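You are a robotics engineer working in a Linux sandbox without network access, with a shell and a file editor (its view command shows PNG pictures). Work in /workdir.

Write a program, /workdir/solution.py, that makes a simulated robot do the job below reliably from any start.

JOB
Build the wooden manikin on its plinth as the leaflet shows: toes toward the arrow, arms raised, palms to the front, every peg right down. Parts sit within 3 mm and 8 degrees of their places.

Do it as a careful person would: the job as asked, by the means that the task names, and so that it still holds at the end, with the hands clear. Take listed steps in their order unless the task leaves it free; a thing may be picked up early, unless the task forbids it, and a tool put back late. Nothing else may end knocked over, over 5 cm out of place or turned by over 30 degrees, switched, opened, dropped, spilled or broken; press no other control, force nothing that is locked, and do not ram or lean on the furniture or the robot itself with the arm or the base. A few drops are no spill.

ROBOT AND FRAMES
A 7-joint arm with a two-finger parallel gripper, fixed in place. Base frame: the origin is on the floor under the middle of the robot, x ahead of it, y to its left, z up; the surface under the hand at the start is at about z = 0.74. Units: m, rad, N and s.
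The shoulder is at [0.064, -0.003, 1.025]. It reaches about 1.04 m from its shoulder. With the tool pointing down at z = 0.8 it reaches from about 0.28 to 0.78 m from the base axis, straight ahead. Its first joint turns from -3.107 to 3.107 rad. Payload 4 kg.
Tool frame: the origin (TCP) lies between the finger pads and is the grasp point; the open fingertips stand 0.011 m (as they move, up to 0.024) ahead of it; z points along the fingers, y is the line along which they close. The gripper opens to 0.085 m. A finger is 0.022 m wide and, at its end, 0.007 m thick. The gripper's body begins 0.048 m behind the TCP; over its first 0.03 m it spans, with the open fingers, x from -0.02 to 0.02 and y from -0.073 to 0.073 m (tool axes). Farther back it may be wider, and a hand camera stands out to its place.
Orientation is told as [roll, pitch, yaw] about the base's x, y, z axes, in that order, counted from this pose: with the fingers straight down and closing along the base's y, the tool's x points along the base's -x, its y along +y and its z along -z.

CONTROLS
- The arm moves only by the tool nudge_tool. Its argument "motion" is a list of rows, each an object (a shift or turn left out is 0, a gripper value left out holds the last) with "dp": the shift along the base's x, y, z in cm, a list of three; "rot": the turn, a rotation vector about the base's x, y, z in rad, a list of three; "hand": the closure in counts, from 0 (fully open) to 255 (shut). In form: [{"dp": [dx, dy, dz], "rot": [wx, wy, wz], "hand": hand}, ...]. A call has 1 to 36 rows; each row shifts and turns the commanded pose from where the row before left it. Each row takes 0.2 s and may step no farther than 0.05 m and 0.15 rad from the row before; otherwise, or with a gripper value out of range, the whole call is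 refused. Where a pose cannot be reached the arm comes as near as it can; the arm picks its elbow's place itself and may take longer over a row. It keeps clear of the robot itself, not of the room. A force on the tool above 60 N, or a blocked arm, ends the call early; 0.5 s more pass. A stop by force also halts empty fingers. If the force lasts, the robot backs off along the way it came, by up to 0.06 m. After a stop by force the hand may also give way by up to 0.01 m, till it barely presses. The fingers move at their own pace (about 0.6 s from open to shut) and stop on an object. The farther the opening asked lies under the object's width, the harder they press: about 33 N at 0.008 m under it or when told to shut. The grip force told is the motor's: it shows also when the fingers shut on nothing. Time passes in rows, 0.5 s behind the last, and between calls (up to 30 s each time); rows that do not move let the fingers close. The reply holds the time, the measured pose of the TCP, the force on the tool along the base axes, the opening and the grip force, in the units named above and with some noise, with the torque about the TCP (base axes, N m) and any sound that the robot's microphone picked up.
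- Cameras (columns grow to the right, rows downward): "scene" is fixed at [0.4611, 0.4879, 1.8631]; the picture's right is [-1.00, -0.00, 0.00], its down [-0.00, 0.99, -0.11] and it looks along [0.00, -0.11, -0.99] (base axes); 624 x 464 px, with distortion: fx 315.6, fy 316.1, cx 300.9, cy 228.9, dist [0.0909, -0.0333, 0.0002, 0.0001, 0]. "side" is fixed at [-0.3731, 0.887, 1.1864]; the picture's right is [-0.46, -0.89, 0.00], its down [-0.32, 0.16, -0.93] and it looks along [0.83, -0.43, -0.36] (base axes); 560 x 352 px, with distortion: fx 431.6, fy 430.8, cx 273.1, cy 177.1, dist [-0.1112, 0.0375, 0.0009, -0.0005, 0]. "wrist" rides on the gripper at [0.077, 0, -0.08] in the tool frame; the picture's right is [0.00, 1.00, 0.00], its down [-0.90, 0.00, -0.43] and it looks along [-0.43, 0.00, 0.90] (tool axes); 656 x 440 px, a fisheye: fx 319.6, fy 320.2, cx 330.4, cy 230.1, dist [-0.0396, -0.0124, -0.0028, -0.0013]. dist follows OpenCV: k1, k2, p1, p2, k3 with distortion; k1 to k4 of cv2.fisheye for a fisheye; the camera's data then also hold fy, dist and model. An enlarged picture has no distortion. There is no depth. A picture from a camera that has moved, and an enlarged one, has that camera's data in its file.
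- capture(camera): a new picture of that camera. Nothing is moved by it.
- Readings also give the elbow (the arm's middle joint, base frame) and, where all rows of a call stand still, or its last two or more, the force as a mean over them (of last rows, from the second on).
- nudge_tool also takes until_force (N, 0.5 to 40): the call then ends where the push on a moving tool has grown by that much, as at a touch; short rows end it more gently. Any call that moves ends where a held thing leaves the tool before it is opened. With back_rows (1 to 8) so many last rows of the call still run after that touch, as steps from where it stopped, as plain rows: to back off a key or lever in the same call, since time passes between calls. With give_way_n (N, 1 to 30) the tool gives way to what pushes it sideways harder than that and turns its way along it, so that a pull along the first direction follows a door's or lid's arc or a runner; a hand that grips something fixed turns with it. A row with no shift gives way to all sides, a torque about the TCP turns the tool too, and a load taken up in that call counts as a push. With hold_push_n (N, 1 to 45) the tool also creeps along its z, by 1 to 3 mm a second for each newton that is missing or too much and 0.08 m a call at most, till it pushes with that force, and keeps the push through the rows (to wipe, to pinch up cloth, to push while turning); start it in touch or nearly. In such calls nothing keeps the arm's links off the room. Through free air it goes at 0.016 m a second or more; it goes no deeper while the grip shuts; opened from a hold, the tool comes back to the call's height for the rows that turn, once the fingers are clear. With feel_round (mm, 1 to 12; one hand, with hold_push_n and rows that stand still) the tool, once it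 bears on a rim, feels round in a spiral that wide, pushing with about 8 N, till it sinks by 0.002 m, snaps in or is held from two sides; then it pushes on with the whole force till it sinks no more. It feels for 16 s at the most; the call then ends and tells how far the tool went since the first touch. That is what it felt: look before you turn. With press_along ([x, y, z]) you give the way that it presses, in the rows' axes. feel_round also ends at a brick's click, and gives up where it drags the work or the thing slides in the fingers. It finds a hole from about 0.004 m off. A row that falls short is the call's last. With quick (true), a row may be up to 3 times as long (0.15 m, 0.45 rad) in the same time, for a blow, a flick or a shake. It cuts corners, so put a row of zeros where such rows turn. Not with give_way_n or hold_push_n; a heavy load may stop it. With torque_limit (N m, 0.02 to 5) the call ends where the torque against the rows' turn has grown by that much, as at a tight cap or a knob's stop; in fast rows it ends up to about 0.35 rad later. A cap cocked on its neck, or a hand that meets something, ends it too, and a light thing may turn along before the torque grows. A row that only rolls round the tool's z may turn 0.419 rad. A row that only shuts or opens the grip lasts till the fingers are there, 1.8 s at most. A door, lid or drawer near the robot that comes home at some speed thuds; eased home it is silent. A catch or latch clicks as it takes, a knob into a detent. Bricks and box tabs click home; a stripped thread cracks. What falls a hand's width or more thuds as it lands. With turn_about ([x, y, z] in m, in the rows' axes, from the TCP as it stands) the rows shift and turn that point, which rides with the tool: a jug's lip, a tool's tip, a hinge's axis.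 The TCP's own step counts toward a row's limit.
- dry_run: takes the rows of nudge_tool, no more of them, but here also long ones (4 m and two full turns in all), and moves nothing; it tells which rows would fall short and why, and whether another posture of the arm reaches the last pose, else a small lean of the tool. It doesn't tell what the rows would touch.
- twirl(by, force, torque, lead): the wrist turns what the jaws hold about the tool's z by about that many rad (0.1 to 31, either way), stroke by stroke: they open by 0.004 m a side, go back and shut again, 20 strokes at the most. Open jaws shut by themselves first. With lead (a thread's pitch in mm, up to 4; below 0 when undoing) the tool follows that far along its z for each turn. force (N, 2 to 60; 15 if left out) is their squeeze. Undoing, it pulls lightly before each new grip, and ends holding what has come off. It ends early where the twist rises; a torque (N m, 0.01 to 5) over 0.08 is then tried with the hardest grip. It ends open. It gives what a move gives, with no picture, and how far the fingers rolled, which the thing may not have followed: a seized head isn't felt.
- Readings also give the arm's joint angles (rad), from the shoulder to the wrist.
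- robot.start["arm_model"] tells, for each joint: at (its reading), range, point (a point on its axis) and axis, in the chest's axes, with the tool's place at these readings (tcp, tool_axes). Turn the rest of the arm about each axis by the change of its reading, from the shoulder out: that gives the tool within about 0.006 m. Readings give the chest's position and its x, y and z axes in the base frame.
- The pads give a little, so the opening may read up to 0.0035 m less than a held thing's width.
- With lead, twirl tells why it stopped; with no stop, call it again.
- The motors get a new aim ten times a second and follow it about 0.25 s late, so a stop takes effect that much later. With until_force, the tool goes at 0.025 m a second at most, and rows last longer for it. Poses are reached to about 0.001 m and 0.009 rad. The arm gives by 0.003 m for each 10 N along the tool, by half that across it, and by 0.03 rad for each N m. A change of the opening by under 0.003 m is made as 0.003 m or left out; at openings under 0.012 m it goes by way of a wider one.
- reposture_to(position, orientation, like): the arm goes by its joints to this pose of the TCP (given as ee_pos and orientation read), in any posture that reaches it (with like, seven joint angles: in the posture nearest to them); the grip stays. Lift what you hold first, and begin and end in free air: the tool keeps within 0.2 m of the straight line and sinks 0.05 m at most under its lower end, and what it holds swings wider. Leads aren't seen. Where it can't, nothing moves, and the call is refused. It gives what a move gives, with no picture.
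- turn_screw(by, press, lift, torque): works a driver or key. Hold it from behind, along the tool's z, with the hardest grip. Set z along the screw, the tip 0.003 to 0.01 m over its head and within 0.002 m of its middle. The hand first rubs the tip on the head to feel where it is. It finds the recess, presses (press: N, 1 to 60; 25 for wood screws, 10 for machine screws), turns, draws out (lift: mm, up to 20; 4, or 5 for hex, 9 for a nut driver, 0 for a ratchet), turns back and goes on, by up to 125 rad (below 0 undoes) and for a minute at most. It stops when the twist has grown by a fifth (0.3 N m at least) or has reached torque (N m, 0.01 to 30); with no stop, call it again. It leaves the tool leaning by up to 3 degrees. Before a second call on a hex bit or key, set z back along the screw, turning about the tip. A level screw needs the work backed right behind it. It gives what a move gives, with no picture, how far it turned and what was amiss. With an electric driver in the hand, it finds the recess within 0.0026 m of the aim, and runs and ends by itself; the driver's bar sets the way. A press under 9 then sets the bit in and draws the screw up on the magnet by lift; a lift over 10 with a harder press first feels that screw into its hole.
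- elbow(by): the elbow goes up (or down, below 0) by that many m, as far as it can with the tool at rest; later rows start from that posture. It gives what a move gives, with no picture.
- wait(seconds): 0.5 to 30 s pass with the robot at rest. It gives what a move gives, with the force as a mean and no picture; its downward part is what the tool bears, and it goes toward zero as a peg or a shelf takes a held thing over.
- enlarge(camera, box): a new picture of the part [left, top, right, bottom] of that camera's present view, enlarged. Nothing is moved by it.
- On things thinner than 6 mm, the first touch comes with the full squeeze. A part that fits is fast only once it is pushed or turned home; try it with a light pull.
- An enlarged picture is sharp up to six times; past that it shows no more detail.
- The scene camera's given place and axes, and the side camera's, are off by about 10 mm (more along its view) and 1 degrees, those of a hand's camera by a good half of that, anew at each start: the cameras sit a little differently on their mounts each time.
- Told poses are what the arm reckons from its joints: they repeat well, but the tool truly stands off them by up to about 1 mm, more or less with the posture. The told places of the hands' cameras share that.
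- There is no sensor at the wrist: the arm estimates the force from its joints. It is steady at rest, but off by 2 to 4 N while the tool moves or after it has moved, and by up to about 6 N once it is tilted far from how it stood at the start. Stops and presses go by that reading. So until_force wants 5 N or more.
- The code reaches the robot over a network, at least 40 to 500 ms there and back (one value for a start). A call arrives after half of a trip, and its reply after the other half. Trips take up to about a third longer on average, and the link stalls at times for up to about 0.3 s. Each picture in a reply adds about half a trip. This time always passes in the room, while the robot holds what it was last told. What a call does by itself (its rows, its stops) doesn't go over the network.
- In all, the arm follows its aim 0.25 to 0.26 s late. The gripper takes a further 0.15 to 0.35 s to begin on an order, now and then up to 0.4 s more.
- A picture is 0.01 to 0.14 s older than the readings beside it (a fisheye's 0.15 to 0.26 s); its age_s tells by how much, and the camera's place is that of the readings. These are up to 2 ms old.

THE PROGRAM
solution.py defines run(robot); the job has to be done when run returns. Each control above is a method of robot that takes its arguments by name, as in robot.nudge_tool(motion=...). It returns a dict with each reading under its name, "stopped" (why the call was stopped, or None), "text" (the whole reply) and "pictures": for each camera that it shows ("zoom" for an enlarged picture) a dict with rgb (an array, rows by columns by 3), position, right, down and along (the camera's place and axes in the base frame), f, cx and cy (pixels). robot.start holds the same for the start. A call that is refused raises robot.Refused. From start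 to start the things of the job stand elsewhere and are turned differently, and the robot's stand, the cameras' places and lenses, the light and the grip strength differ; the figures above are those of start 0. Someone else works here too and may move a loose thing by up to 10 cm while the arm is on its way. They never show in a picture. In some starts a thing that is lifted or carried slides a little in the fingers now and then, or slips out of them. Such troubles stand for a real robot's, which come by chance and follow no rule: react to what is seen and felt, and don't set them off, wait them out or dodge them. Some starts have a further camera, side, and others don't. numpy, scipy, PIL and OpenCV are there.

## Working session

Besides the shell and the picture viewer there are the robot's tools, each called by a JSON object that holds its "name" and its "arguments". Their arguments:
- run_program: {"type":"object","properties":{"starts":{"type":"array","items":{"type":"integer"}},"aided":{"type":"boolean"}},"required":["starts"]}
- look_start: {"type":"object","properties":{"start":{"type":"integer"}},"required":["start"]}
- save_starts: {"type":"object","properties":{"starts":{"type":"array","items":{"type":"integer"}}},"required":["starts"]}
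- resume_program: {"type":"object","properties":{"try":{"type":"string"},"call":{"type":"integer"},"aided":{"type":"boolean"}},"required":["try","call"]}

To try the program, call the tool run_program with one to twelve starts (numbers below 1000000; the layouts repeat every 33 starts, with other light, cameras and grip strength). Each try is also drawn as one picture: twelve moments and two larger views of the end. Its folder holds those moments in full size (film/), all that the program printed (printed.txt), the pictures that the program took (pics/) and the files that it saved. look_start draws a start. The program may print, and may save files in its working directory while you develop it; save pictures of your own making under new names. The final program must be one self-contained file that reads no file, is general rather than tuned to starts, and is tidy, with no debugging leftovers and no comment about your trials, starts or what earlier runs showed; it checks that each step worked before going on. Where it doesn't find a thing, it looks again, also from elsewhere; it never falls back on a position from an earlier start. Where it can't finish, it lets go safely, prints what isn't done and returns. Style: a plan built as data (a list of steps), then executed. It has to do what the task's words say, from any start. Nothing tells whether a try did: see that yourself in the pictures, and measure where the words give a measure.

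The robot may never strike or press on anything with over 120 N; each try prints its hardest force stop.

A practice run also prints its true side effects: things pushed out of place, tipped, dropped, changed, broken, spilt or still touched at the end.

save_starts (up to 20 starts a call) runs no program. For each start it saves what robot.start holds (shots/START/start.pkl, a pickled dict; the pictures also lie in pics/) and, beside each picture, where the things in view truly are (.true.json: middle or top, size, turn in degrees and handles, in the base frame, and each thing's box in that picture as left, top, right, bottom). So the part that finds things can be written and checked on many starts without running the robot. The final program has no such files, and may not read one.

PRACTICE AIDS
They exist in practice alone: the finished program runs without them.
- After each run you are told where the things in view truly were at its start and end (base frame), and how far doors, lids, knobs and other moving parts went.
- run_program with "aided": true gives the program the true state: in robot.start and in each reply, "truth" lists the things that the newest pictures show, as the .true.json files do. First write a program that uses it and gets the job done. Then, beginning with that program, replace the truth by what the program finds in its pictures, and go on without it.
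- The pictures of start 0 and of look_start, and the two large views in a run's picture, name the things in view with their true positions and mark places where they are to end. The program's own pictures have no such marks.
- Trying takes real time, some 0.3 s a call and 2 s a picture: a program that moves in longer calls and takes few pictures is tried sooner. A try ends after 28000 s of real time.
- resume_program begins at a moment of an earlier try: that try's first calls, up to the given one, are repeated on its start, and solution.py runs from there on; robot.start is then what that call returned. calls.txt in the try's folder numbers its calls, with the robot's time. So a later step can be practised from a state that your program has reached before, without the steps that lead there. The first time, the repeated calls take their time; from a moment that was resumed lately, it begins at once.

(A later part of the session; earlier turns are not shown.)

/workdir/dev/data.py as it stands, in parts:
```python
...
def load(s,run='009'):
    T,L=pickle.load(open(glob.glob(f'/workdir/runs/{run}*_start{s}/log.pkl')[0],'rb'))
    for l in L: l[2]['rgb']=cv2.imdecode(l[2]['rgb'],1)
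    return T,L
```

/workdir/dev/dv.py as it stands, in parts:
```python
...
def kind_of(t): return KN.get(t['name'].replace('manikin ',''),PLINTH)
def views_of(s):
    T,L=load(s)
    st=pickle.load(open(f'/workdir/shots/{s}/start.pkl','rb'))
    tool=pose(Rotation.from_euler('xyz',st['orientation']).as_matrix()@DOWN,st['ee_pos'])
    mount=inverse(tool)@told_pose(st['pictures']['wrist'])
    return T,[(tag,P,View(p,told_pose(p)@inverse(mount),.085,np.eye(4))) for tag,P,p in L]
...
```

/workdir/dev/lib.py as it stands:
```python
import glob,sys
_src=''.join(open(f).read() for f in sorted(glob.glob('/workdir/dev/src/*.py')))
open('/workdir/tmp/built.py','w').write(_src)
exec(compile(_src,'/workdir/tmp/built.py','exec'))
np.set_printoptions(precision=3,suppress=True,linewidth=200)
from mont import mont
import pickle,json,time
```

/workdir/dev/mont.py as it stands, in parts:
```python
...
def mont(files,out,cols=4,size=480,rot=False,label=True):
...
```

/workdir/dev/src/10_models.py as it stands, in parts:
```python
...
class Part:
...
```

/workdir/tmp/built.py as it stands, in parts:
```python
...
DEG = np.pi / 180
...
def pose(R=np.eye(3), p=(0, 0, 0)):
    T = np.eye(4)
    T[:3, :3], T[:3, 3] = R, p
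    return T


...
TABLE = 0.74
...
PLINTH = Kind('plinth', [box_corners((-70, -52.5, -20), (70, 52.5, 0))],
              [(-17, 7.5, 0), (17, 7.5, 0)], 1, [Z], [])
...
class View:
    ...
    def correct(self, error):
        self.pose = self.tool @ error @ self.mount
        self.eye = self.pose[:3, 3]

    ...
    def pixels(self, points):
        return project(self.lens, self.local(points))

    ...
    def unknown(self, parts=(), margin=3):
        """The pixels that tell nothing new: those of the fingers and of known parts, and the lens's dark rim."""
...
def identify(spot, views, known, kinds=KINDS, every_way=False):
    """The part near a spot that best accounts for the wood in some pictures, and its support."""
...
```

```bash
cd /workdir; cat dev/src/25_finding.py dev/src/30_arm.py
```

```text
# ---------------------------------------------------------------- finding things

def plane_grid(middle, half, cell, z):
    """Points on a level square or rectangle, as rows by columns; x grows along a row."""
    xs, ys = (c + np.arange(-round(h / cell), round(h / cell) + 1) * cell for c, h in zip(middle, np.broadcast_to(half, 2)))
    return np.dstack([*np.meshgrid(xs, ys), np.full((len(ys), len(xs)), z)])


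def disc(radius):
    return cv2.getStructuringElement(cv2.MORPH_ELLIPSE, (2 * radius + 1,) * 2)


def table_outline(picture):
    """The corners of the table's top, from a fixed camera's picture."""
    grid = plane_grid((0.3, 0), 1.3, 0.01, TABLE)
    at = project(picture, apply(inverse(told_pose(picture)), grid))
    bare = sample(table_map(cv2.GaussianBlur(picture['rgb'].astype(np.float32), (0, 0), 1)), at) > 0.5
    bare = cv2.morphologyEx(bare.astype(np.uint8), cv2.MORPH_OPEN, disc(2))
    labels, count = ndimage.label(cv2.dilate(bare, disc(8)))
    if not count:
        raise Trouble('the table is not in sight')
    largest = labels == np.bincount(labels[bare > 0]).argmax()
    return cv2.boxPoints(cv2.minAreaRect(grid[largest & (bare > 0)][:, :2].astype(np.float32))).astype(float)


class Survey:
    """What wide pictures from several places agree on, over a grid along the table's sides."""

    CELL = 3 * MM

    def __init__(self, corners, views, known=()):
        sides = corners[1:3] - corners[:2]
        across, along = sorted(sides, key=np.linalg.norm)
        middle = corners.mean(0)
        self.frame = flat_pose(*middle, 0, heading(across * np.sign(across @ middle)))
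        half = np.linalg.norm([across, along], axis=1) / 2
        self.grid = apply(self.frame, plane_grid((0, 0), half + 0.03, self.CELL, 0))
        self.views = views
        self.maps = [np.where(view.unknown(known)[..., None], np.nan, np.dstack([view.wood, table_map(view.rgb)]))
                     .astype(np.float32) for view in views]
        self.bare = np.nan_to_num(np.fmax.reduce(self.level(0)[..., 1]), nan=-1)
        found = cv2.morphologyEx((self.bare > 0.5).astype(np.uint8), cv2.MORPH_OPEN, disc(3))
        self.top = cv2.fillConvexPoly(np.zeros_like(found), cv2.convexHull(cv2.findNonZero(found)), 1)

    def level(self, height):
        """For each view, how much like wood and like the table each cell looks at a height."""
        points = self.grid + Z * (TABLE + height)
        return np.array([sample(maps, view.pixels(points), np.nan) for view, maps in zip(self.views, self.maps)])

    def rectangle(self, filled, size, angles, open_back=False):
        """The pose of the rectangle that is best filled and has an empty border, and how well."""
        best = (-np.inf, None)
        inner = np.round(np.array(size) / self.CELL / 2).astype(int) * 2 + 1
        stencil = np.full(inner[::-1] + 10, -1.0, np.float32)
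        stencil[5:-5, 5:-5] = 1
        if open_back:
            stencil[:, -5:] = 0
        stencil = np.where(stencil > 0, 1 / (stencil > 0).sum(), stencil / (stencil < 0).sum())
        reach = int(np.hypot(*stencil.shape) / 2) + 1
        for angle in angles:
            warp = cv2.getRotationMatrix2D((stencil.shape[1] // 2, stencil.shape[0] // 2), -angle / DEG, 1)
            warp[:, 2] += reach - np.array(stencil.shape[::-1]) // 2
            scores = cv2.filter2D(filled.astype(np.float32), -1, cv2.warpAffine(stencil, warp, (2 * reach + 1,) * 2),
                                  borderType=cv2.BORDER_CONSTANT)
            cell = np.unravel_index(scores.argmax(), scores.shape)
            if scores[cell] > best[0]:
                best = (scores[cell], flat_pose(*self.grid[cell][:2], TABLE, heading(self.frame[:3, 0]) + angle))
        return best[::-1]

    def plinth(self):
        wood = self.level(PLINTH_HEIGHT)[..., 0]
        filled = np.nansum(wood, 0) / np.maximum(np.isfinite(wood).sum(0), 2) * self.top
        place, score = self.rectangle(filled, np.ptp(PLINTH.corners, axis=0)[:2], np.arange(0, 180, 4) * DEG)
        if score < 0.45:
            raise Trouble('the plinth is not in sight')
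        return Part(PLINTH, shifted(place, Z * PLINTH_HEIGHT))

    def leaflet(self):
        """Points on the leaflet's stand, which is the one wide thing on the table."""
        filled = np.where(self.bare < 0, 0.3, 1 - self.bare) * self.top
        place, score = self.rectangle(filled, (0.15, LEAFLET[:, 1].max() * 2), np.arange(-30, 31, 1.5) * DEG, True)
        return place @ flat_pose(-0.075, 0, 0) if score > 0.35 else None

    def within(self, parts_corners, margin):
        """The cells under some convex things, or near them."""
        mask = np.zeros(self.top.shape, np.uint8)
        for corners in parts_corners:
            cells = apply(inverse(self.frame), corners)[:, :2] / self.CELL + np.array(mask.shape[::-1]) // 2
            cv2.fillConvexPoly(mask, cv2.convexHull(np.round(cells).astype(np.int32)), 1)
        return cv2.dilate(mask, disc(round(margin / self.CELL))) > 0

    def trays(self, taken):
        """The corners of each tray: what is neither table nor wood, and not among the taken cells."""
        level = self.level(TRAY_HEIGHT - 2 * MM)
        solid = (np.fmax.reduce(level[..., 1]) < 0.5) & (self.top > 0) & ~taken
        grey = solid & (np.fmin.reduce(level[..., 0]) < 0.8)
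        cores = cv2.erode(solid.astype(np.uint8), disc(6))
        labels, count = ndimage.label(cores)
        trays = []
        for k in range(1, count + 1):
            near = cv2.dilate((labels == k).astype(np.uint8), np.ones((13, 13), np.uint8)) > 0
            if (grey & near).sum() > max(0.6 * near.sum(), 250):
                trays.append(self.grid[grey & near])
        return trays

    def spots(self, taken):
        """Places where wood stands up from the table, the most telling first."""
        points, shares = [], []
        for height in np.arange(4, 60, 6) * MM:
            wood = self.level(height)[..., 0]
            agreed = np.nan_to_num(np.fmin.reduce(wood)) * (np.isfinite(wood).sum(0) >= 2) * self.top * ~taken
            points.append(self.grid[agreed > 0.5] + Z * (TABLE + height))
            shares.append(np.where(agreed[agreed > 0.5] > 0.8, 1, 0.2))
        return np.vstack(points), np.concatenate(shares)


def next_spots(points, shares, known, most):
    """The middles of the largest heaps of wood that no known part accounts for."""
    if known and len(points):
        distance = cKDTree(np.vstack([part.skin for part in known])).query(points, distance_upper_bound=0.02)[0]
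        points, shares = points[distance > 0.012], shares[distance > 0.012]
    spots = []
    while len(points) and len(spots) < most:
        tree = cKDTree(points[:, :2])
        seeds = thinned(points[:, :2], 0.008)
        heaps = [shares[near].sum() for near in tree.query_ball_point(seeds, 0.02)]
        if max(heaps) < 14:
            break
        middle = seeds[np.argmax(heaps)]
        for _ in range(3):
            near = tree.query_ball_point(middle, 0.032)
            middle = np.average(points[near, :2], 0, shares[near])
        spots.append(np.r_[middle, TABLE + 0.022])
        far = np.linalg.norm(points[:, :2] - middle, axis=1) > 0.036
        points, shares = points[far], shares[far]
    return spots


def likely_poses(kind, every_way):
    ups = [Z] + [up for up in kind.rests if up[2] < 0.999]
    if every_way:
        ups = [turn(Z * b) @ turn(Y * a) @ Z for a in np.arange(22, 170, 22) * DEG
               for b in np.arange(0, 2 * np.pi / kind.ways ** (2 if kind.ways == 4 else 1), 0.42 / np.sin(a))]
    for up in ups:
        span = 2 * np.pi / (kind.ways ** (4 if kind.ways == 4 else 1) if abs(up[2]) > 0.999 else 1)
        yield [(up, yaw) for yaw in np.arange(0, span, 15 * DEG)]


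def identify(spot, views, known, kinds=KINDS, every_way=False):
    """The part near a spot that best accounts for the wood in some pictures, and its support."""
    cell, z, size, play = 1.5 * MM, TABLE + 0.02, 56, 20
    grid = plane_grid(spot[:2], (size + play) * cell, cell, z)
    evidence = [sample(np.where(view.unknown(known), 0, 2 * view.wood - 1).astype(np.float32), view.pixels(grid))
                for view in views]
    slants = [(spot - view.eye)[:2] / (view.eye[2] - z) / cell for view in views]

    def scores(part):
        maps = []
        for view, wood in zip(views, evidence):
            shade = np.zeros((2 * size + 1,) * 2, np.uint8)
            for piece in part.pieces:
                flat = view.eye[:2] + (piece - view.eye)[:, :2] * (z - view.eye[2]) / (piece[:, 2:] - view.eye[2])
                cv2.fillConvexPoly(shade, cv2.convexHull((((flat - spot[:2]) / cell + size) * 8).astype(np.int32)), 1, shift=3)
            x, y, w, h = cv2.boundingRect(shade)
            maps.append(cv2.matchTemplate(wood[y:y + h + 2 * play, x:x + w + 2 * play],
                                          shade[y:y + h, x:x + w].astype(np.float32), cv2.TM_CCORR)
                        if w else np.zeros((2 * play + 1,) * 2))
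        return maps

    guesses = []
    for kind in kinds:
        for family in likely_poses(kind, every_way):
            found = []
            for up, yaw in family:
                part = Part(kind, kind.resting(up, yaw, *spot[:2]))
                maps = scores(part)
                for rise in (0, 6.5 * MM, TRAY_HEIGHT):
                    total = sum(np.roll(m, -np.round(slant * rise)[::-1].astype(int), (0, 1)) for m, slant in zip(maps, slants))
                    row, column = np.unravel_index(total.argmax(), total.shape)
                    found.append((total.max(), yaw, shifted(part.pose, ((column - play) * cell, (row - play) * cell, rise))))
            first = max(found, key=lambda f: f[0])
            other = max(found, key=lambda f: f[0] - 1e6 * (abs(wrapped(f[1] - first[1])) < 1.0))
            guesses += [(f[0], Part(kind, f[2])) for f in ((first,) if other is first else (first, other))]
    guesses.sort(key=lambda guess: -guess[0])
    best = (0, None, 0)
    for score, guess in guesses[:10]:
        if score < max(0.6 * guesses[0][0], 40):
            break
        part = fit(guess, views, known, WIDE[2:], (0.5, 0.02))
        share = support(part, views, known)
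        merit = sum(m[play, play] for m in scores(part)) * share ** 2
        if merit > best[0] and abs(part.skin[:, 2].min() - TABLE - 0.009) < 0.014:
            best = (merit, part, share)
    return best[1:]


# ---------------------------------------------------------------- the arm

DOWN = np.diag([-1.0, 1.0, -1.0])


def about(axis, angles):
    return Rotation.from_rotvec(np.outer(angles, axis)).as_matrix()


class Linkage:
    """The arm with its elbow straight above the line from shoulder to wrist, for planning."""

    FLIP = np.diag([-1.0, -1.0, 1.0])
    LOW = np.array([-2.6, -0.6, 0.3, -2.1, 0.3, -2.88])
    HIGH = np.array([2.6, 1.6, 2.42, 2.1, 1.97, 2.88])

    def __init__(self, start):
        model = start['arm_model']
        joints = np.array(model['point'])
        self.shoulder = np.array(start['chest position']) + (joints[0, 0], joints[0, 1], joints[1, 2])
        self.upper, self.fore = np.linalg.norm(joints[[3, 5]] - joints[[1, 3]], axis=1)
        self.hand = np.linalg.norm(model['tcp'] - joints[5])

    def solve(self, poses):
        """Six joint angles for each tool pose, and by how much they keep off their limits."""
        T = np.reshape(poses, (-1, 4, 4))
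        d = T[:, :3, 3] - self.hand * T[:, :3, 2] - self.shoulder
        reach, a, b = np.linalg.norm(d, axis=1), self.upper, self.fore
        swing = np.arctan2(d[:, 1], d[:, 0])
        bend = np.arccos(np.clip((reach ** 2 - a * a - b * b) / (2 * a * b), -1, 1))
        lean = np.arccos(d[:, 2] / reach) - np.arctan2(b * np.sin(bend), a + b * np.cos(bend))
        M = (about(Z, swing) @ about(Y, lean + bend)).transpose(0, 2, 1) @ T[:, :3, :3] @ self.FLIP
        q = np.c_[swing, lean, bend, -np.arctan2(M[:, 1, 2], M[:, 0, 2]),
                  np.arccos(np.clip(M[:, 2, 2], -1, 1)), -np.arctan2(M[:, 2, 1], -M[:, 2, 0])]
        return q, np.minimum(q - self.LOW, self.HIGH - q).min(1)

    def place(self, angles):
        """Tool poses, elbows and wrists for rows of joint angles."""
        q = np.atleast_2d(angles)
        upper = about(Z, q[:, 0]) @ about(Y, q[:, 1])
        fore = upper @ about(Y, q[:, 2])
        T = np.tile(np.eye(4), (len(q), 1, 1))
        T[:, :3, :3] = fore @ about(Z, -q[:, 3]) @ about(Y, q[:, 4]) @ about(Z, -q[:, 5]) @ self.FLIP
        elbow = self.shoulder + self.upper * upper[:, :, 2]
        wrist = elbow + self.fore * fore[:, :, 2]
        T[:, :3, 3] = wrist + self.hand * T[:, :3, 2]
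        return T, elbow, wrist


def line_between(A, B, step, turn_step=0.1):
    """Poses on the straight way from A to B, without A."""
    spin, shift = difference(B, A)
    n = int(max(np.linalg.norm(shift) / step, np.linalg.norm(spin) / turn_step)) + 1
    return [pose(turn(spin * k / n) @ A[:3, :3], A[:3, 3] + shift * k / n) for k in range(1, n + 1)]


class Arm:
    def __init__(self, robot):
        self.robot = robot
        self.linkage = Linkage(robot.start)
        self.note(robot.start)

    def note(self, reply):
        self.reply = reply
        self.tool = pose(Rotation.from_euler('xyz', reply['orientation']).as_matrix() @ DOWN, reply['ee_pos'])
        self.opening = reply['opening']
        self.force = np.array(reply['wrist_force'])
        return reply

    def angles(self):
        """The present posture in the linkage's terms."""
        q = self.linkage.solve(self.tool)[0][0]
        roll = self.reply['joint angles'][6]
        q[5] = roll + wrapped(q[5] - roll)
        return q

    def follow(self, poses, **options):
        """Moves through poses that lie a row apart; tells why it stopped, if it did."""
        rows = []
        for before, after in zip([self.tool, *poses], poses):
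            spin, shift = difference(after, before)
            rows.append({'dp': (shift * 100).tolist(), 'rot': spin.tolist()})
        for i in range(0, len(rows), 36):
            if self.note(self.robot.nudge_tool(motion=rows[i:i + 36], **options))['stopped']:
                return self.reply['stopped']
        return None

    def straight(self, goal, step=0.03, **options):
        return self.follow(line_between(self.tool, goal, step), **options)

    def settle(self, goal, within=0.2 * MM, tries=4):
        """Trims the pose until the readings agree with the goal."""
        for _ in range(tries):
            spin, shift = difference(goal, self.tool)
            if np.linalg.norm(shift) < within and np.linalg.norm(spin) < 0.004:
                break
            self.straight(goal, 0.01)

    def open_to(self, width):
        counts = int(round(255 * np.clip(1 - width / FULL_OPENING, 0, 1)))
        self.note(self.robot.nudge_tool(motion=[{'hand': counts}]))

    def rest(self, seconds=0.5):
        self.note(self.robot.wait(seconds=seconds))
```

```bash
cd /workdir; cat dev/exp1.py dev/exp2.py; cat dev/collect.py; cat dev/data.py; cat tmp/i.py; cat dev/mont.py; cat solution.py | head -60
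```

```text
import pickle, json
def run(robot):
    import sys; sys.path.insert(0,'/workdir/dev')
    from base import project, wristcam
    np.set_printoptions(precision=2,suppress=True,linewidth=200)
    A=Arm(robot); K=A.linkage; T=robot.start['truth']; LOG=[]
    out=open('log.txt','w')
    def log(*a): print(*a,file=out,flush=True)
    def jmove(G):
        q0=A.angles(); q1,m=K.solve(G)
        if m[0]<0: log('noik',q1); return False
        P=K.place(np.linspace(q0,q1[0],400))[0]; o=[]; last=A.tool
        for i,p in enumerate(P):
            s,d=difference(p,last)
            if np.linalg.norm(s)>.12 or np.linalg.norm(d)>.04 or i==399: o.append(p); last=p
        A.follow(o); return True
    def zoom(P,size):
        c=wristcam(robot.start,A.tool[:3,3],A.tool[:3,:3]); u=project(c,P)[0]; h=size/2/np.linalg.norm(P-c['position'])*c['f']
        box=[int(max(0,u[0]-h)),int(max(0,u[1]-h)),int(min(656,u[0]+h)),int(min(440,u[1]+h))]
        r=robot.enlarge(camera='wrist',box=box)
        for t in r.get('truth',[]):
            if np.linalg.norm(np.array(t['centre'])[:2]-P[:2])<.05: log('   truth',t['name'],t['centre'],t['yaw'],t['tilt'])
    def state(tag,G=None):
        s,d=difference(A.tool,G) if G is not None else (np.zeros(3),np.zeros(3))
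        log(tag,'t%.1f'%A.reply['t'],'err',s*1e3,d*1e3,'F',A.force,'Tq',A.reply['torque'],'open',A.opening,A.reply['grasp_force'],A.reply['stopped'],'|',A.reply['text'][-120:] if 'click' in A.reply['text'] or 'sound' in A.reply['text'] else '')
    def settle(G):
        for k in range(4):
            A.straight(G,.01); state('  settle',G)
    A.straight(shifted(A.tool,Z*max(0,1.07-A.tool[2,3])))
    pl=T[0]; P=flat_pose(*pl['centre'][:2],.76,pl['yaw']*DEG)
    feet=[t for t in T if 'foot' in t['name']]; shins=[t for t in T if 'shin' in t['name']]
    def partpose(t,kind):
        R=turn(Z*t['yaw']*DEG)@turn(X*t['tilt']*DEG); return pose(R,np.array(t['centre'])-R@kind.middle)
    jobs=[(FOOT,feet[0],P@flat_pose(-.017,.0075,0),(0,0,.020)),(FOOT,feet[1],P@flat_pose(.017,.0075,0),(0,0,.020)),
          (SHIN,shins[0],P@flat_pose(-.017,.0075,.026),(0,0,.045)),(SHIN,shins[1],P@flat_pose(.017,.0075,.026),(0,0,.045))]
    for n,(kind,t,goal,gp) in enumerate(jobs):
        S=partpose(t,kind); best=None
        for k in range(4):
            if kind is FOOT and k%2: continue
            if kind is SHIN and k%2==0: continue
            g=pose(turn(Z*(k*np.pi/2+np.pi/2))@DOWN,gp)
            for w in range(kind.ways):
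                Sw=S@flat_pose(0,0,0,w*2*np.pi/kind.ways)
                m=min(K.solve(Sw@g)[1][0],K.solve(goal@g)[1][0])
                if best is None or m>best[0]: best=(m,g,Sw)
        m,g,S=best; log('==',kind.name,m)
        A.open_to(.034)
        jmove(shifted(S@g,Z*.2)); A.straight(shifted(S@g,Z*.05)); settle(shifted(S@g,Z*.05)); zoom(S[:3,3],.1)
        A.straight(S@g,.015); settle(S@g); A.open_to(0.0); state('closed',S@g); zoom(S[:3,3],.1)
        A.straight(shifted(A.tool,Z*.02),.005); state('lift'); A.straight(shifted(A.tool,Z*.18)); zoom(apply(A.tool@inverse(g),kind.middle),.1)
        G=goal@g
        jmove(shifted(G,Z*.15)); A.straight(shifted(G,Z*.016)); settle(shifted(G,Z*.016)); A.rest(); state('hover',G); zoom(goal[:3,3],.08)
        for k in range(9):
            A.straight(shifted(G,Z*(.012-.002*k)),.002); A.rest(); state('down %d'%k,G)
            if A.force[2]>35: break
        zoom(goal[:3,3],.08)
        A.straight(G); state('back',G)
        A.open_to(.028); state('open',G); zoom(goal[:3,3],.08)
        A.straight(shifted(A.tool,Z*.04),.01);A.straight(shifted(A.tool,Z*.12)); zoom(goal[:3,3],.12)

def run(robot):
    np.set_printoptions(precision=2,suppress=True,linewidth=200)
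    A=Arm(robot); K=A.linkage
    out=open('log.txt','w')
    def log(*a): print(*a,file=out,flush=True)
    A.straight(shifted(A.tool,Z*max(0,1.0-A.tool[2,3])))
    A.straight(pose(turn(Z*-.7)@turn(X*.3)@A.tool[:3,:3],A.tool[:3,3]+[.08,.03,0]))
    A.rest(1); G=A.tool.copy()
    def show(tag):
        s,d=difference(A.tool,G); log(tag,s*1e3,d*1e3,np.array(A.reply['joint angles'])*1000)
    for name,row,n in (('x',{'dp':[.02,0,0]},14),('-x',{'dp':[-.02,0,0]},10),('z',{'dp':[0,0,.02]},10),('rx',{'rot':[.002,0,0]},12),('-rx',{'rot':[-.002,0,0]},8),('rz',{'rot':[0,0,.002]},12)):
        for k in range(n):
            A.note(robot.nudge_tool(motion=[row])); show(name+str(k+1))
        A.rest(1); show('rest')
    log(A.reply['text'])
    for k in range(6):
        A.note(robot.nudge_tool(motion=[{'dp':[0,0,1]},{'dp':[0.013,0,-1]}])); show('updown')
    for k in range(4):
        A.note(robot.nudge_tool(motion=[{'dp':[0,0,1]}]*3)); A.note(robot.nudge_tool(motion=[{'dp':[0,0,-.2]}]*15,until_force=6)); show('uf')

import pickle, json
def run(robot):
    import sys; sys.path.insert(0,'/workdir/dev')
    from base import project, wristcam
    A=Arm(robot); K=A.linkage; T=robot.start['truth']; LOG=[]
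    w=robot.start['pictures']['wrist']
    mount=inverse(A.tool)@pose(np.c_[w['right'],w['down'],w['along']],w['position'])
    mount[:3,:3]=Rotation.from_matrix(mount[:3,:3]).as_matrix()
    def jmove(G):
        q0=A.angles(); q1,m=K.solve(G)
        if m[0]<0: return False
        P=K.place(np.linspace(q0,q1[0],400))[0]; out=[]; last=A.tool
        for i,p in enumerate(P):
            s,d=difference(p,last)
            if np.linalg.norm(s)>.12 or np.linalg.norm(d)>.04 or i==399: out.append(p); last=p
        st=A.follow(out); s,d=difference(G,A.tool)
        print('t%.0f'%A.reply['t'],st,np.round(s*1e3),np.round(d*1e3,1),A.reply['joint angles'],np.round(q1[0],2))
        return True
    def cam(eye,target,up):
        a=unit(np.array(target)-eye); r=unit(np.cross(a,up)); return pose(np.c_[r,np.cross(a,r),a],eye)@inverse(mount)
    def zoom(P,size,tag):
        c=wristcam(robot.start,A.tool[:3,3],A.tool[:3,:3]); u=project(c,P)[0]; h=size/2/np.linalg.norm(P-c['position'])*c['f']
        box=[int(max(0,u[0]-h)),int(max(0,u[1]-h)),int(min(656,u[0]+h)),int(min(440,u[1]+h))]
        try: LOG.append((tag,P,robot.enlarge(camera='wrist',box=box)['pictures']['zoom']))
        except robot.Refused as e: print('refused',e)
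    A.straight(shifted(A.tool,Z*max(0,1.07-A.tool[2,3])))
    P=np.array([t['centre'] for t in T]); a0=heading(P[0])
    azs=a0+np.array([-50,-25,0,25,50])*DEG
    eyes=[np.array([.06+.45*np.cos(a),.45*np.sin(a),1.17]) for a in azs]
    D=np.linalg.norm(P[:,None]-np.array(eyes),axis=2); best=np.argsort(D,1)[:,:3]
    for k,(a,e) in enumerate(zip(azs,eyes)):
        o=np.array([np.cos(a),np.sin(a),0])
        if not jmove(cam(e,e-Z+o*.05,o)): print('noik'); continue
        A.rest()
        LOG.append(('survey',None,robot.capture(camera='wrist')['pictures']['wrist']))
        for i in range(1,len(P)):
            if k in best[i]: zoom(P[i],.13,'part')
    o=np.array([np.cos(a0),np.sin(a0),0]); s=np.cross(Z,o)
    for off,up in ((s*.16,s),(o*0,-s+o*.3),(-s*.16,-s),(-s*.14,o),(-o*.1,o),(s*.14,o),(o*0,s-o*.3)):
        if jmove(cam(P[0]+off+Z*.29,P[0],up)): A.rest(); zoom(P[0],.2,'plinth')
        else: print('noik')
    for l in LOG: l[2]['rgb']=cv2.imencode('.png',l[2]['rgb'])[1]
    pickle.dump((T,LOG),open('log.pkl','wb'))
import pickle,cv2,numpy as np,glob
def load(s,run='009'):
    T,L=pickle.load(open(glob.glob(f'/workdir/runs/{run}*_start{s}/log.pkl')[0],'rb'))
    for l in L: l[2]['rgb']=cv2.imdecode(l[2]['rgb'],1)
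    return T,L
import sys; sys.path.insert(0,'/workdir/dev')
from dv import *
gt=pickle.load(open('/workdir/tmp/gt.pkl','rb')); ims=[]
for k in KINDS: print(k.name,[np.round(r,2).tolist() for r in k.rests],len(k.skin))
for s in (0,1,4,9,14,27):
    T,V=views_of(s); E,pl,ps=gt[s]; sv=[v for tag,P,v in V if tag=='survey']; t0=time.time()
    st=pickle.load(open(f'/workdir/shots/{s}/start.pkl','rb'))
    C=table_outline(st['pictures']['scene'])
    p=Survey(C,sv).plinth(); print(s,'plinth',(p.pose-pl)[:3,3]*1e3,wrapped(heading(p.pose[:3,0])-heading(pl[:3,0]),np.pi)/DEG,time.time()-t0)
    for _,_,v in V: v.correct(E)
    S=Survey(C,sv); p=Part(PLINTH,pl); L=S.leaflet(); taken=S.within([p.pieces[0],apply(L,LEAFLET)],.004)
    tr=S.trays(taken); pts,sh=S.spots(taken); sp=next_spots(pts,sh,[],25); print('  spots',len(sp),'trays',len(tr),time.time()-t0)
    im=np.dstack([np.clip(S.bare,0,1)*200,S.top*60,taken*150]).astype(np.uint8)
    def px(P): return np.round(apply(inverse(S.frame),P)[...,:2]/S.CELL+np.array(S.top.shape[::-1])//2).astype(int)
    for t in tr: u=px(t); im[u[:,1],u[:,0]]=(160,160,160)
    u=px(pts); im[u[:,1],u[:,0]]=(0,200,255)
    im=cv2.resize(im,None,fx=1.5,fy=1.5,interpolation=cv2.INTER_NEAREST)
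    for q in sp: cv2.circle(im,tuple((px(q)*1.5).astype(int)),12,(0,0,255))
    for t in T[1:]: cv2.circle(im,tuple((px(np.array(t['centre']))*1.5).astype(int)),2,(255,255,255),-1)
    ims.append(np.rot90(im)[:,::-1].copy())
mont(ims,'/workdir/tmp/a.png',3,660); a=cv2.imread('/workdir/tmp/a.png'); cv2.imwrite('/workdir/tmp/a.png',np.vstack([a[:400],a[660:1060]]))
import sys,cv2,numpy as np,glob
def mont(files,out,cols=4,size=480,rot=False,label=True):
    ims=[]
    for f in files:
        im=cv2.imread(f) if isinstance(f,str) else f
        if rot: im=im[::-1,::-1]
        s=size/max(im.shape[:2]); im=cv2.resize(im,None,fx=s,fy=s,interpolation=cv2.INTER_AREA)
        c=np.zeros((size,size,3),np.uint8); c[:im.shape[0],:im.shape[1]]=im[:size,:size]
        if label and isinstance(f,str): cv2.putText(c,f.split('/')[-1][:-4],(3,14),0,.5,(0,0,255),1)
        ims.append(c)
    while len(ims)%cols: ims.append(np.zeros_like(ims[0]))
    cv2.imwrite(out,np.vstack([np.hstack(ims[i:i+cols]) for i in range(0,len(ims),cols)]))
if __name__=='__main__':
    mont(sys.argv[4:],sys.argv[1],int(sys.argv[2]),abs(int(sys.argv[3])),int(sys.argv[3])<0)
"""Builds the wooden manikin on its plinth, in the leaflet's order.

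The hand camera is calibrated on the plinth, and every part is found by fitting its outline to
enlarged pictures. Each step of PLAN takes one part, measures it in the fingers, pushes its peg
home and looks whether it sits. Lengths are in metres, except in the part drawings (millimetres).
Poses are 4 x 4 matrices in the base frame.
"""
import itertools
from dataclasses import dataclass, field

import cv2
import numpy as np
from scipy import ndimage
from scipy.spatial import ConvexHull, cKDTree
from scipy.spatial.transform import Rotation

MM = 0.001
DEG = np.pi / 180
X, Y, Z = np.eye(3)


class Trouble(Exception):
    """A step did not work, and may be tried again."""


# ---------------------------------------------------------------- geometry

def unit(v):
    v = np.asarray(v, float)
    return v / np.linalg.norm(v, axis=-1, keepdims=True)


def turn(vector):
    return cv2.Rodrigues(np.asarray(vector, float))[0]


def turn_vector(R):
    return Rotation.from_matrix(R).as_rotvec()


def pose(R=np.eye(3), p=(0, 0, 0)):
    T = np.eye(4)
    T[:3, :3], T[:3, 3] = R, p
    return T


def flat_pose(x, y, z, yaw=0.0):
    return pose(turn(Z * yaw), (x, y, z))


def inverse(T):
    return pose(T[:3, :3].T, -T[:3, :3].T @ T[:3, 3])


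def apply(T, points):
    return np.asarray(points) @ T[:3, :3].T + T[:3, 3]


def shifted(T, shift):
    return pose(T[:3, :3], T[:3, 3] + shift)
```

View /workdir/start0/pics/000_scene.png

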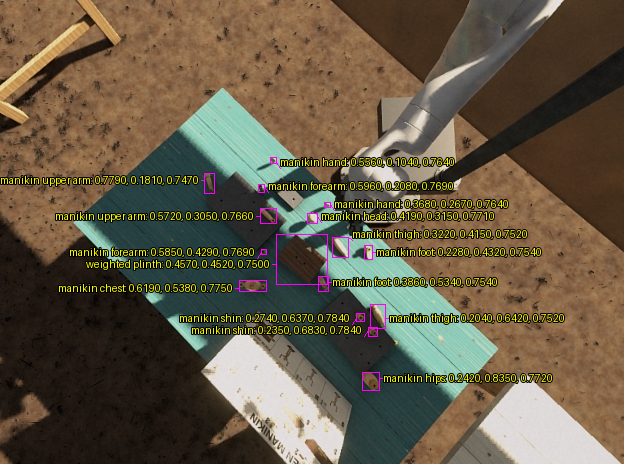

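View /workdir/start0/pics/000_wrist.png

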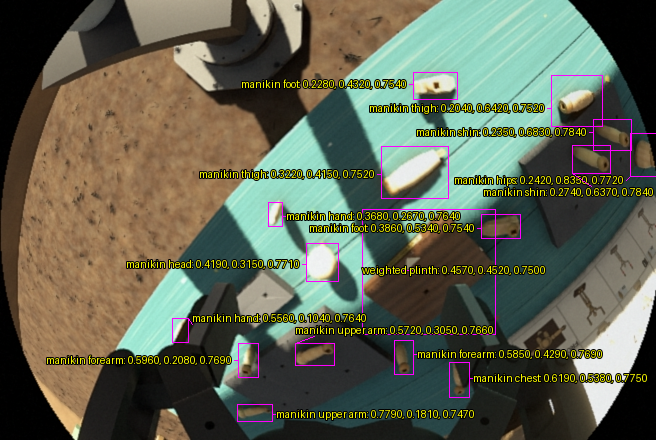

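View /workdir/start0/pics/000_side.png

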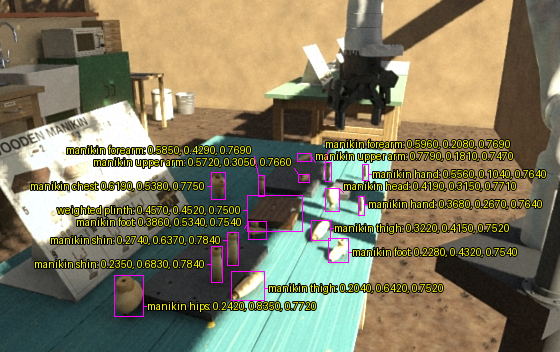

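```bash
cd /workdir; cat > tmp/j.py <<'EOF'
import sys; sys.path.insert(0,'/workdir/dev')
from dv import *
gt=pickle.load(open('/workdir/tmp/gt.pkl','rb')); ims=[]
rng=np.random.default_rng(0)
for s in map(int,sys.argv[1:]):
    T,V=views_of(s); E,pl,ps=gt[s]
    for _,_,v in V: v.correct(E)
    known=[Part(PLINTH,pl)]
    for t in T[1:]:
        vs=[v for tag,P,v in V if tag=='part' and np.allclose(P,t['centre'])]
        t0=time.time()
        spot=np.r_[np.array(t['centre'][:2])+rng.normal(0,.005,2),TABLE+.022]
        part,share=identify(spot,vs,known)
        ok=part is not None and part.kind is kind_of(t) and np.linalg.norm(part.middle-t['centre'])<.004
        print(s,'OK ' if ok else 'BAD',t['name'][8:],t['tilt'],len(vs),part and part.kind.name,round(share,2),part and (part.middle-t['centre'])*1e3,part and round(np.arccos(part.pose[2,2])/DEG),'%.1fs'%(time.time()-t0))
        if ok: known.append(part)
EOF
(python3 tmp/j.py 0 1 4 > tmp/j0.txt &  python3 tmp/j.py 9 14 27 > tmp/j1.txt; wait); cat tmp/j0.txt tmp/j1.txt
```

```text
0 OK  hips 9 3 hips 0.87 [0.089 1.306 2.311] 9 2.0s
0 OK  chest 0 3 chest 0.9 [-0.189  0.042  1.965] 0 2.1s
0 OK  head 0 3 head 0.87 [0.589 0.814 1.33 ] 1 1.4s
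0 OK  foot 16 3 foot 0.85 [0.633 0.489 1.297] 17 1.5s
0 OK  shin 0 3 shin 0.89 [0.324 0.38  2.352] 0 1.5s
0 OK  thigh 87 3 thigh 0.88 [0.568 0.85  0.952] 87 1.3s
0 OK  upper arm 1 3 upper arm 0.92 [0.442 0.093 1.845] 2 1.6s
0 OK  forearm 0 3 forearm 0.89 [0.171 0.709 1.86 ] 0 1.6s
0 OK  hand 0 3 hand 0.91 [-0.031  0.602  0.744] 0 0.7s
0 OK  foot 16 3 foot 0.92 [0.883 0.615 1.906] 17 1.3s
0 OK  shin 0 3 shin 0.89 [0.648 1.072 2.159] 0 1.1s
0 OK  thigh 87 3 thigh 0.87 [ 0.218 -0.148  0.73 ] 87 1.3s
0 OK  upper arm 27 3 upper arm 0.89 [0.572 0.802 1.878] 27 1.4s
0 OK  forearm 0 3 forearm 0.91 [0.189 0.444 1.189] 0 0.8s
0 BAD hand 0 3 upper arm 0.09 [-34.406 -32.276 -11.275] 121 1.4s
1 OK  hips 0 3 hips 0.87 [ 0.558 -1.859  2.325] 0 1.3s
1 BAD chest 56 3 chest 0.27 [-0.626 -2.359  4.24 ] 58 1.3s
1 OK  head 0 3 head 0.86 [ 0.501 -0.523  2.127] 0 1.0s
1 OK  foot 16 3 foot 0.92 [ 1.118 -1.347  2.434] 16 1.2s
1 OK  shin 0 3 shin 0.73 [ 1.089 -1.85   2.865] 0 1.0s
1 OK  thigh 87 3 thigh 0.8 [ 1.069 -1.521  1.86 ] 87 1.8s
1 OK  upper arm 1 3 upper arm 0.82 [-0.33  -1.505  2.57 ] 2 1.5s
1 BAD forearm 0 3 forearm 0.47 [-0.24  -1.298 13.462] 179 0.9s
1 OK  hand 0 3 hand 0.59 [-0.24  -0.99   2.558] 1 0.8s
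1 OK  foot 16 3 foot 0.88 [ 0.783 -1.233  2.838] 17 1.5s
1 OK  shin 0 3 shin 0.72 [ 0.242 -1.375  2.829] 0 1.3s
1 OK  thigh 87 3 thigh 0.89 [-0.144 -2.423  2.192] 87 1.5s
1 OK  upper arm 1 3 upper arm 0.8 [-0.381 -1.48   2.503] 2 1.4s
1 OK  forearm 0 3 forearm 0.95 [-0.374 -1.372  2.767] 0 1.1s
1 OK  hand 0 3 hand 0.93 [-0.523 -1.744  2.675] 0 0.8s
4 OK  hips 0 3 hips 0.94 [-0.732  0.676  0.254] 0 1.3s
4 OK  chest 0 3 chest 0.86 [-0.885  0.082  0.366] 0 1.3s
4 OK  head 0 3 head 0.86 [-0.689 -0.252  0.361] 0 1.2s
4 OK  foot 16 3 foot 0.92 [-0.841 -0.082  0.991] 17 1.1s
4 OK  shin 0 3 shin 0.86 [-0.797 -0.012  1.151] 0 0.9s
4 OK  thigh 87 3 thigh 0.83 [-0.191  0.189  0.322] 87 1.3s
4 OK  upper arm 1 3 upper arm 0.88 [-0.94   0.814  0.682] 2 1.3s
4 OK  forearm 0 3 forearm 0.8 [-0.471  0.558  0.649] 0 0.9s
4 OK  hand 0 3 hand 0.91 [-1.149  0.181  0.222] 0 0.7s
4 OK  foot 16 3 foot 0.93 [-1.414  0.608  1.327] 17 1.2s
4 OK  shin 0 3 shin 0.85 [-0.621 -0.236  0.91 ] 1 0.9s
4 OK  thigh 87 3 thigh 0.89 [-0.921  0.083 -0.05 ] 87 1.5s
4 OK  upper arm 1 3 upper arm 0.77 [-0.951  0.373  0.621] 2 1.4s
4 OK  forearm 0 3 forearm 0.87 [-0.861  0.647  0.021] 0 0.9s
4 OK  hand 0 3 hand 0.84 [-0.282  0.083  0.05 ] 0 0.8s
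9 OK  hips 0 3 hips 0.94 [-1.22  -0.451  0.869] 0 1.6s
9 OK  chest 0 3 chest 0.9 [-0.349  0.383  0.746] 0 2.0s
9 OK  head 0 3 head 0.9 [-1.065  0.189  1.285] 0 1.1s
9 OK  foot 16 3 foot 0.86 [-0.576  0.106  1.699] 16 1.1s
9 OK  shin 0 3 shin 0.78 [-0.402 -0.238  1.977] 0 1.3s
9 OK  thigh 87 3 thigh 0.87 [-0.091 -0.417  0.919] 88 1.4s
9 OK  upper arm 1 3 upper arm 0.88 [-0.867  0.179  1.494] 1 1.9s
9 BAD forearm 0 3 thigh 0.43 [-23.961  27.742 -15.985] 94 1.8s
9 OK  hand 0 3 hand 0.91 [-0.879  0.198  0.893] 0 1.2s
9 OK  foot 16 3 foot 0.94 [-1.245  0.068  1.739] 17 1.8s
9 OK  shin 0 3 shin 0.75 [-0.538 -0.261  1.751] 0 2.0s
9 OK  thigh 87 3 thigh 0.87 [-0.597 -0.842  0.813] 87 1.9s
9 OK  upper arm 1 3 upper arm 0.89 [-0.986 -0.997  1.642] 2 2.0s
9 OK  forearm 0 3 forearm 0.91 [-0.825  0.102  0.789] 0 1.3s
9 OK  hand 0 3 hand 0.88 [-0.221 -0.724  0.772] 0 1.0s
14 OK  hips 0 3 hips 0.93 [-0.793 -0.045  1.498] 0 1.9s
14 OK  chest 78 3 chest 0.91 [1.263 1.576 1.333] 78 2.3s
14 OK  head 0 3 head 0.9 [0.288 1.423 1.066] 0 1.4s
14 OK  foot 16 3 foot 0.94 [-0.447  0.649  1.863] 17 1.4s
14 OK  shin 0 3 shin 0.84 [-0.889  0.885  2.44 ] 0 1.0s
14 OK  thigh 87 3 thigh 0.84 [-0.406  0.414  0.77 ] 87 1.3s
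14 OK  upper arm 143 3 upper arm 0.78 [0.571 1.385 0.173] 136 1.4s
14 OK  forearm 0 3 forearm 0.93 [0.754 0.413 0.876] 0 0.8s
14 BAD hand 0 3 hand 0.31 [-1.836  1.062  4.118] 2 0.8s
14 OK  foot 16 3 foot 0.9 [-0.722 -0.02   2.44 ] 17 1.3s
14 OK  shin 0 3 shin 0.87 [-1.037  1.092  2.258] 0 1.1s
14 OK  thigh 87 3 thigh 0.86 [0.314 0.337 0.723] 87 1.4s
14 OK  upper arm 1 3 upper arm 0.89 [0.437 1.431 1.253] 2 1.4s
14 OK  forearm 0 3 forearm 0.88 [-0.41   1.15   1.142] 0 1.0s
14 OK  hand 0 3 hand 0.91 [0.259 0.642 0.847] 0 0.8s
27 OK  hips 0 3 hips 0.87 [ 0.587 -1.122  2.05 ] 0 1.1s
27 OK  chest 0 3 chest 0.94 [-0.48   0.05   0.892] 0 1.2s
27 BAD head 0 3 foot 0.28 [ 32.484  14.227 -14.007] 173 1.2s
27 OK  foot 16 3 foot 0.72 [ 0.857 -1.325  2.545] 17 1.1s
27 OK  shin 0 3 shin 0.81 [ 0.611 -1.71   2.54 ] 0 0.9s
27 OK  thigh 87 3 thigh 0.87 [-0.405 -1.579  2.265] 87 1.3s
27 BAD upper arm 4 3 upper arm 0.95 [-0.129 -1.303  4.08 ] 4 1.2s
27 OK  forearm 0 3 forearm 0.87 [-0.638 -0.937  2.78 ] 0 0.9s
27 OK  hand 0 3 hand 0.67 [ 0.275 -0.512  2.991] 0 0.7s
27 OK  foot 16 3 foot 0.9 [ 0.586 -0.512  3.108] 17 1.2s
27 OK  shin 0 3 shin 0.82 [ 1.171 -1.44   2.718] 0 1.0s
27 OK  thigh 87 3 thigh 0.82 [ 0.416 -0.36   2.092] 87 1.6s
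27 OK  upper arm 1 3 upper arm 0.89 [-0.225 -0.954  2.491] 2 1.7s
27 OK  forearm 0 3 forearm 0.94 [-0.053 -0.464  1.627] 0 0.8s
27 OK  hand 0 3 hand 0.87 [-0.427 -0.755  2.963] 0 0.7s
```

```bash
cd /workdir; cat > tmp/j2.py <<'EOF'
import sys; sys.path.insert(0,'/workdir/dev')
from dv import *
gt=pickle.load(open('/workdir/tmp/gt.pkl','rb')); ims=[]
for s,i in ((0,15),(1,2),(1,8),(9,8),(14,9),(27,3)):
    T,V=views_of(s); E,pl,ps=gt[s]
    for _,_,v in V: v.correct(E)
    t=T[i]
    vs=[v for tag,P,v in V if tag=='part' and np.allclose(P,t['centre'])]
    for v in vs:
        im=v.rgb[...,::-1].astype(np.uint8).copy(); cv2.circle(im,tuple(v.pixels(np.array(t['centre'])).astype(int)),6,(0,0,255),2); ims.append(im)
    for v in vs: ims.append(np.dstack([v.wood*255,v.wood*255,np.maximum(v.wood,v.unknown()*.5)*255]).astype(np.uint8))
mont(ims,'/workdir/tmp/a.png',6,250)
EOF
python3 tmp/j2.py
```

```text
(no output)
```

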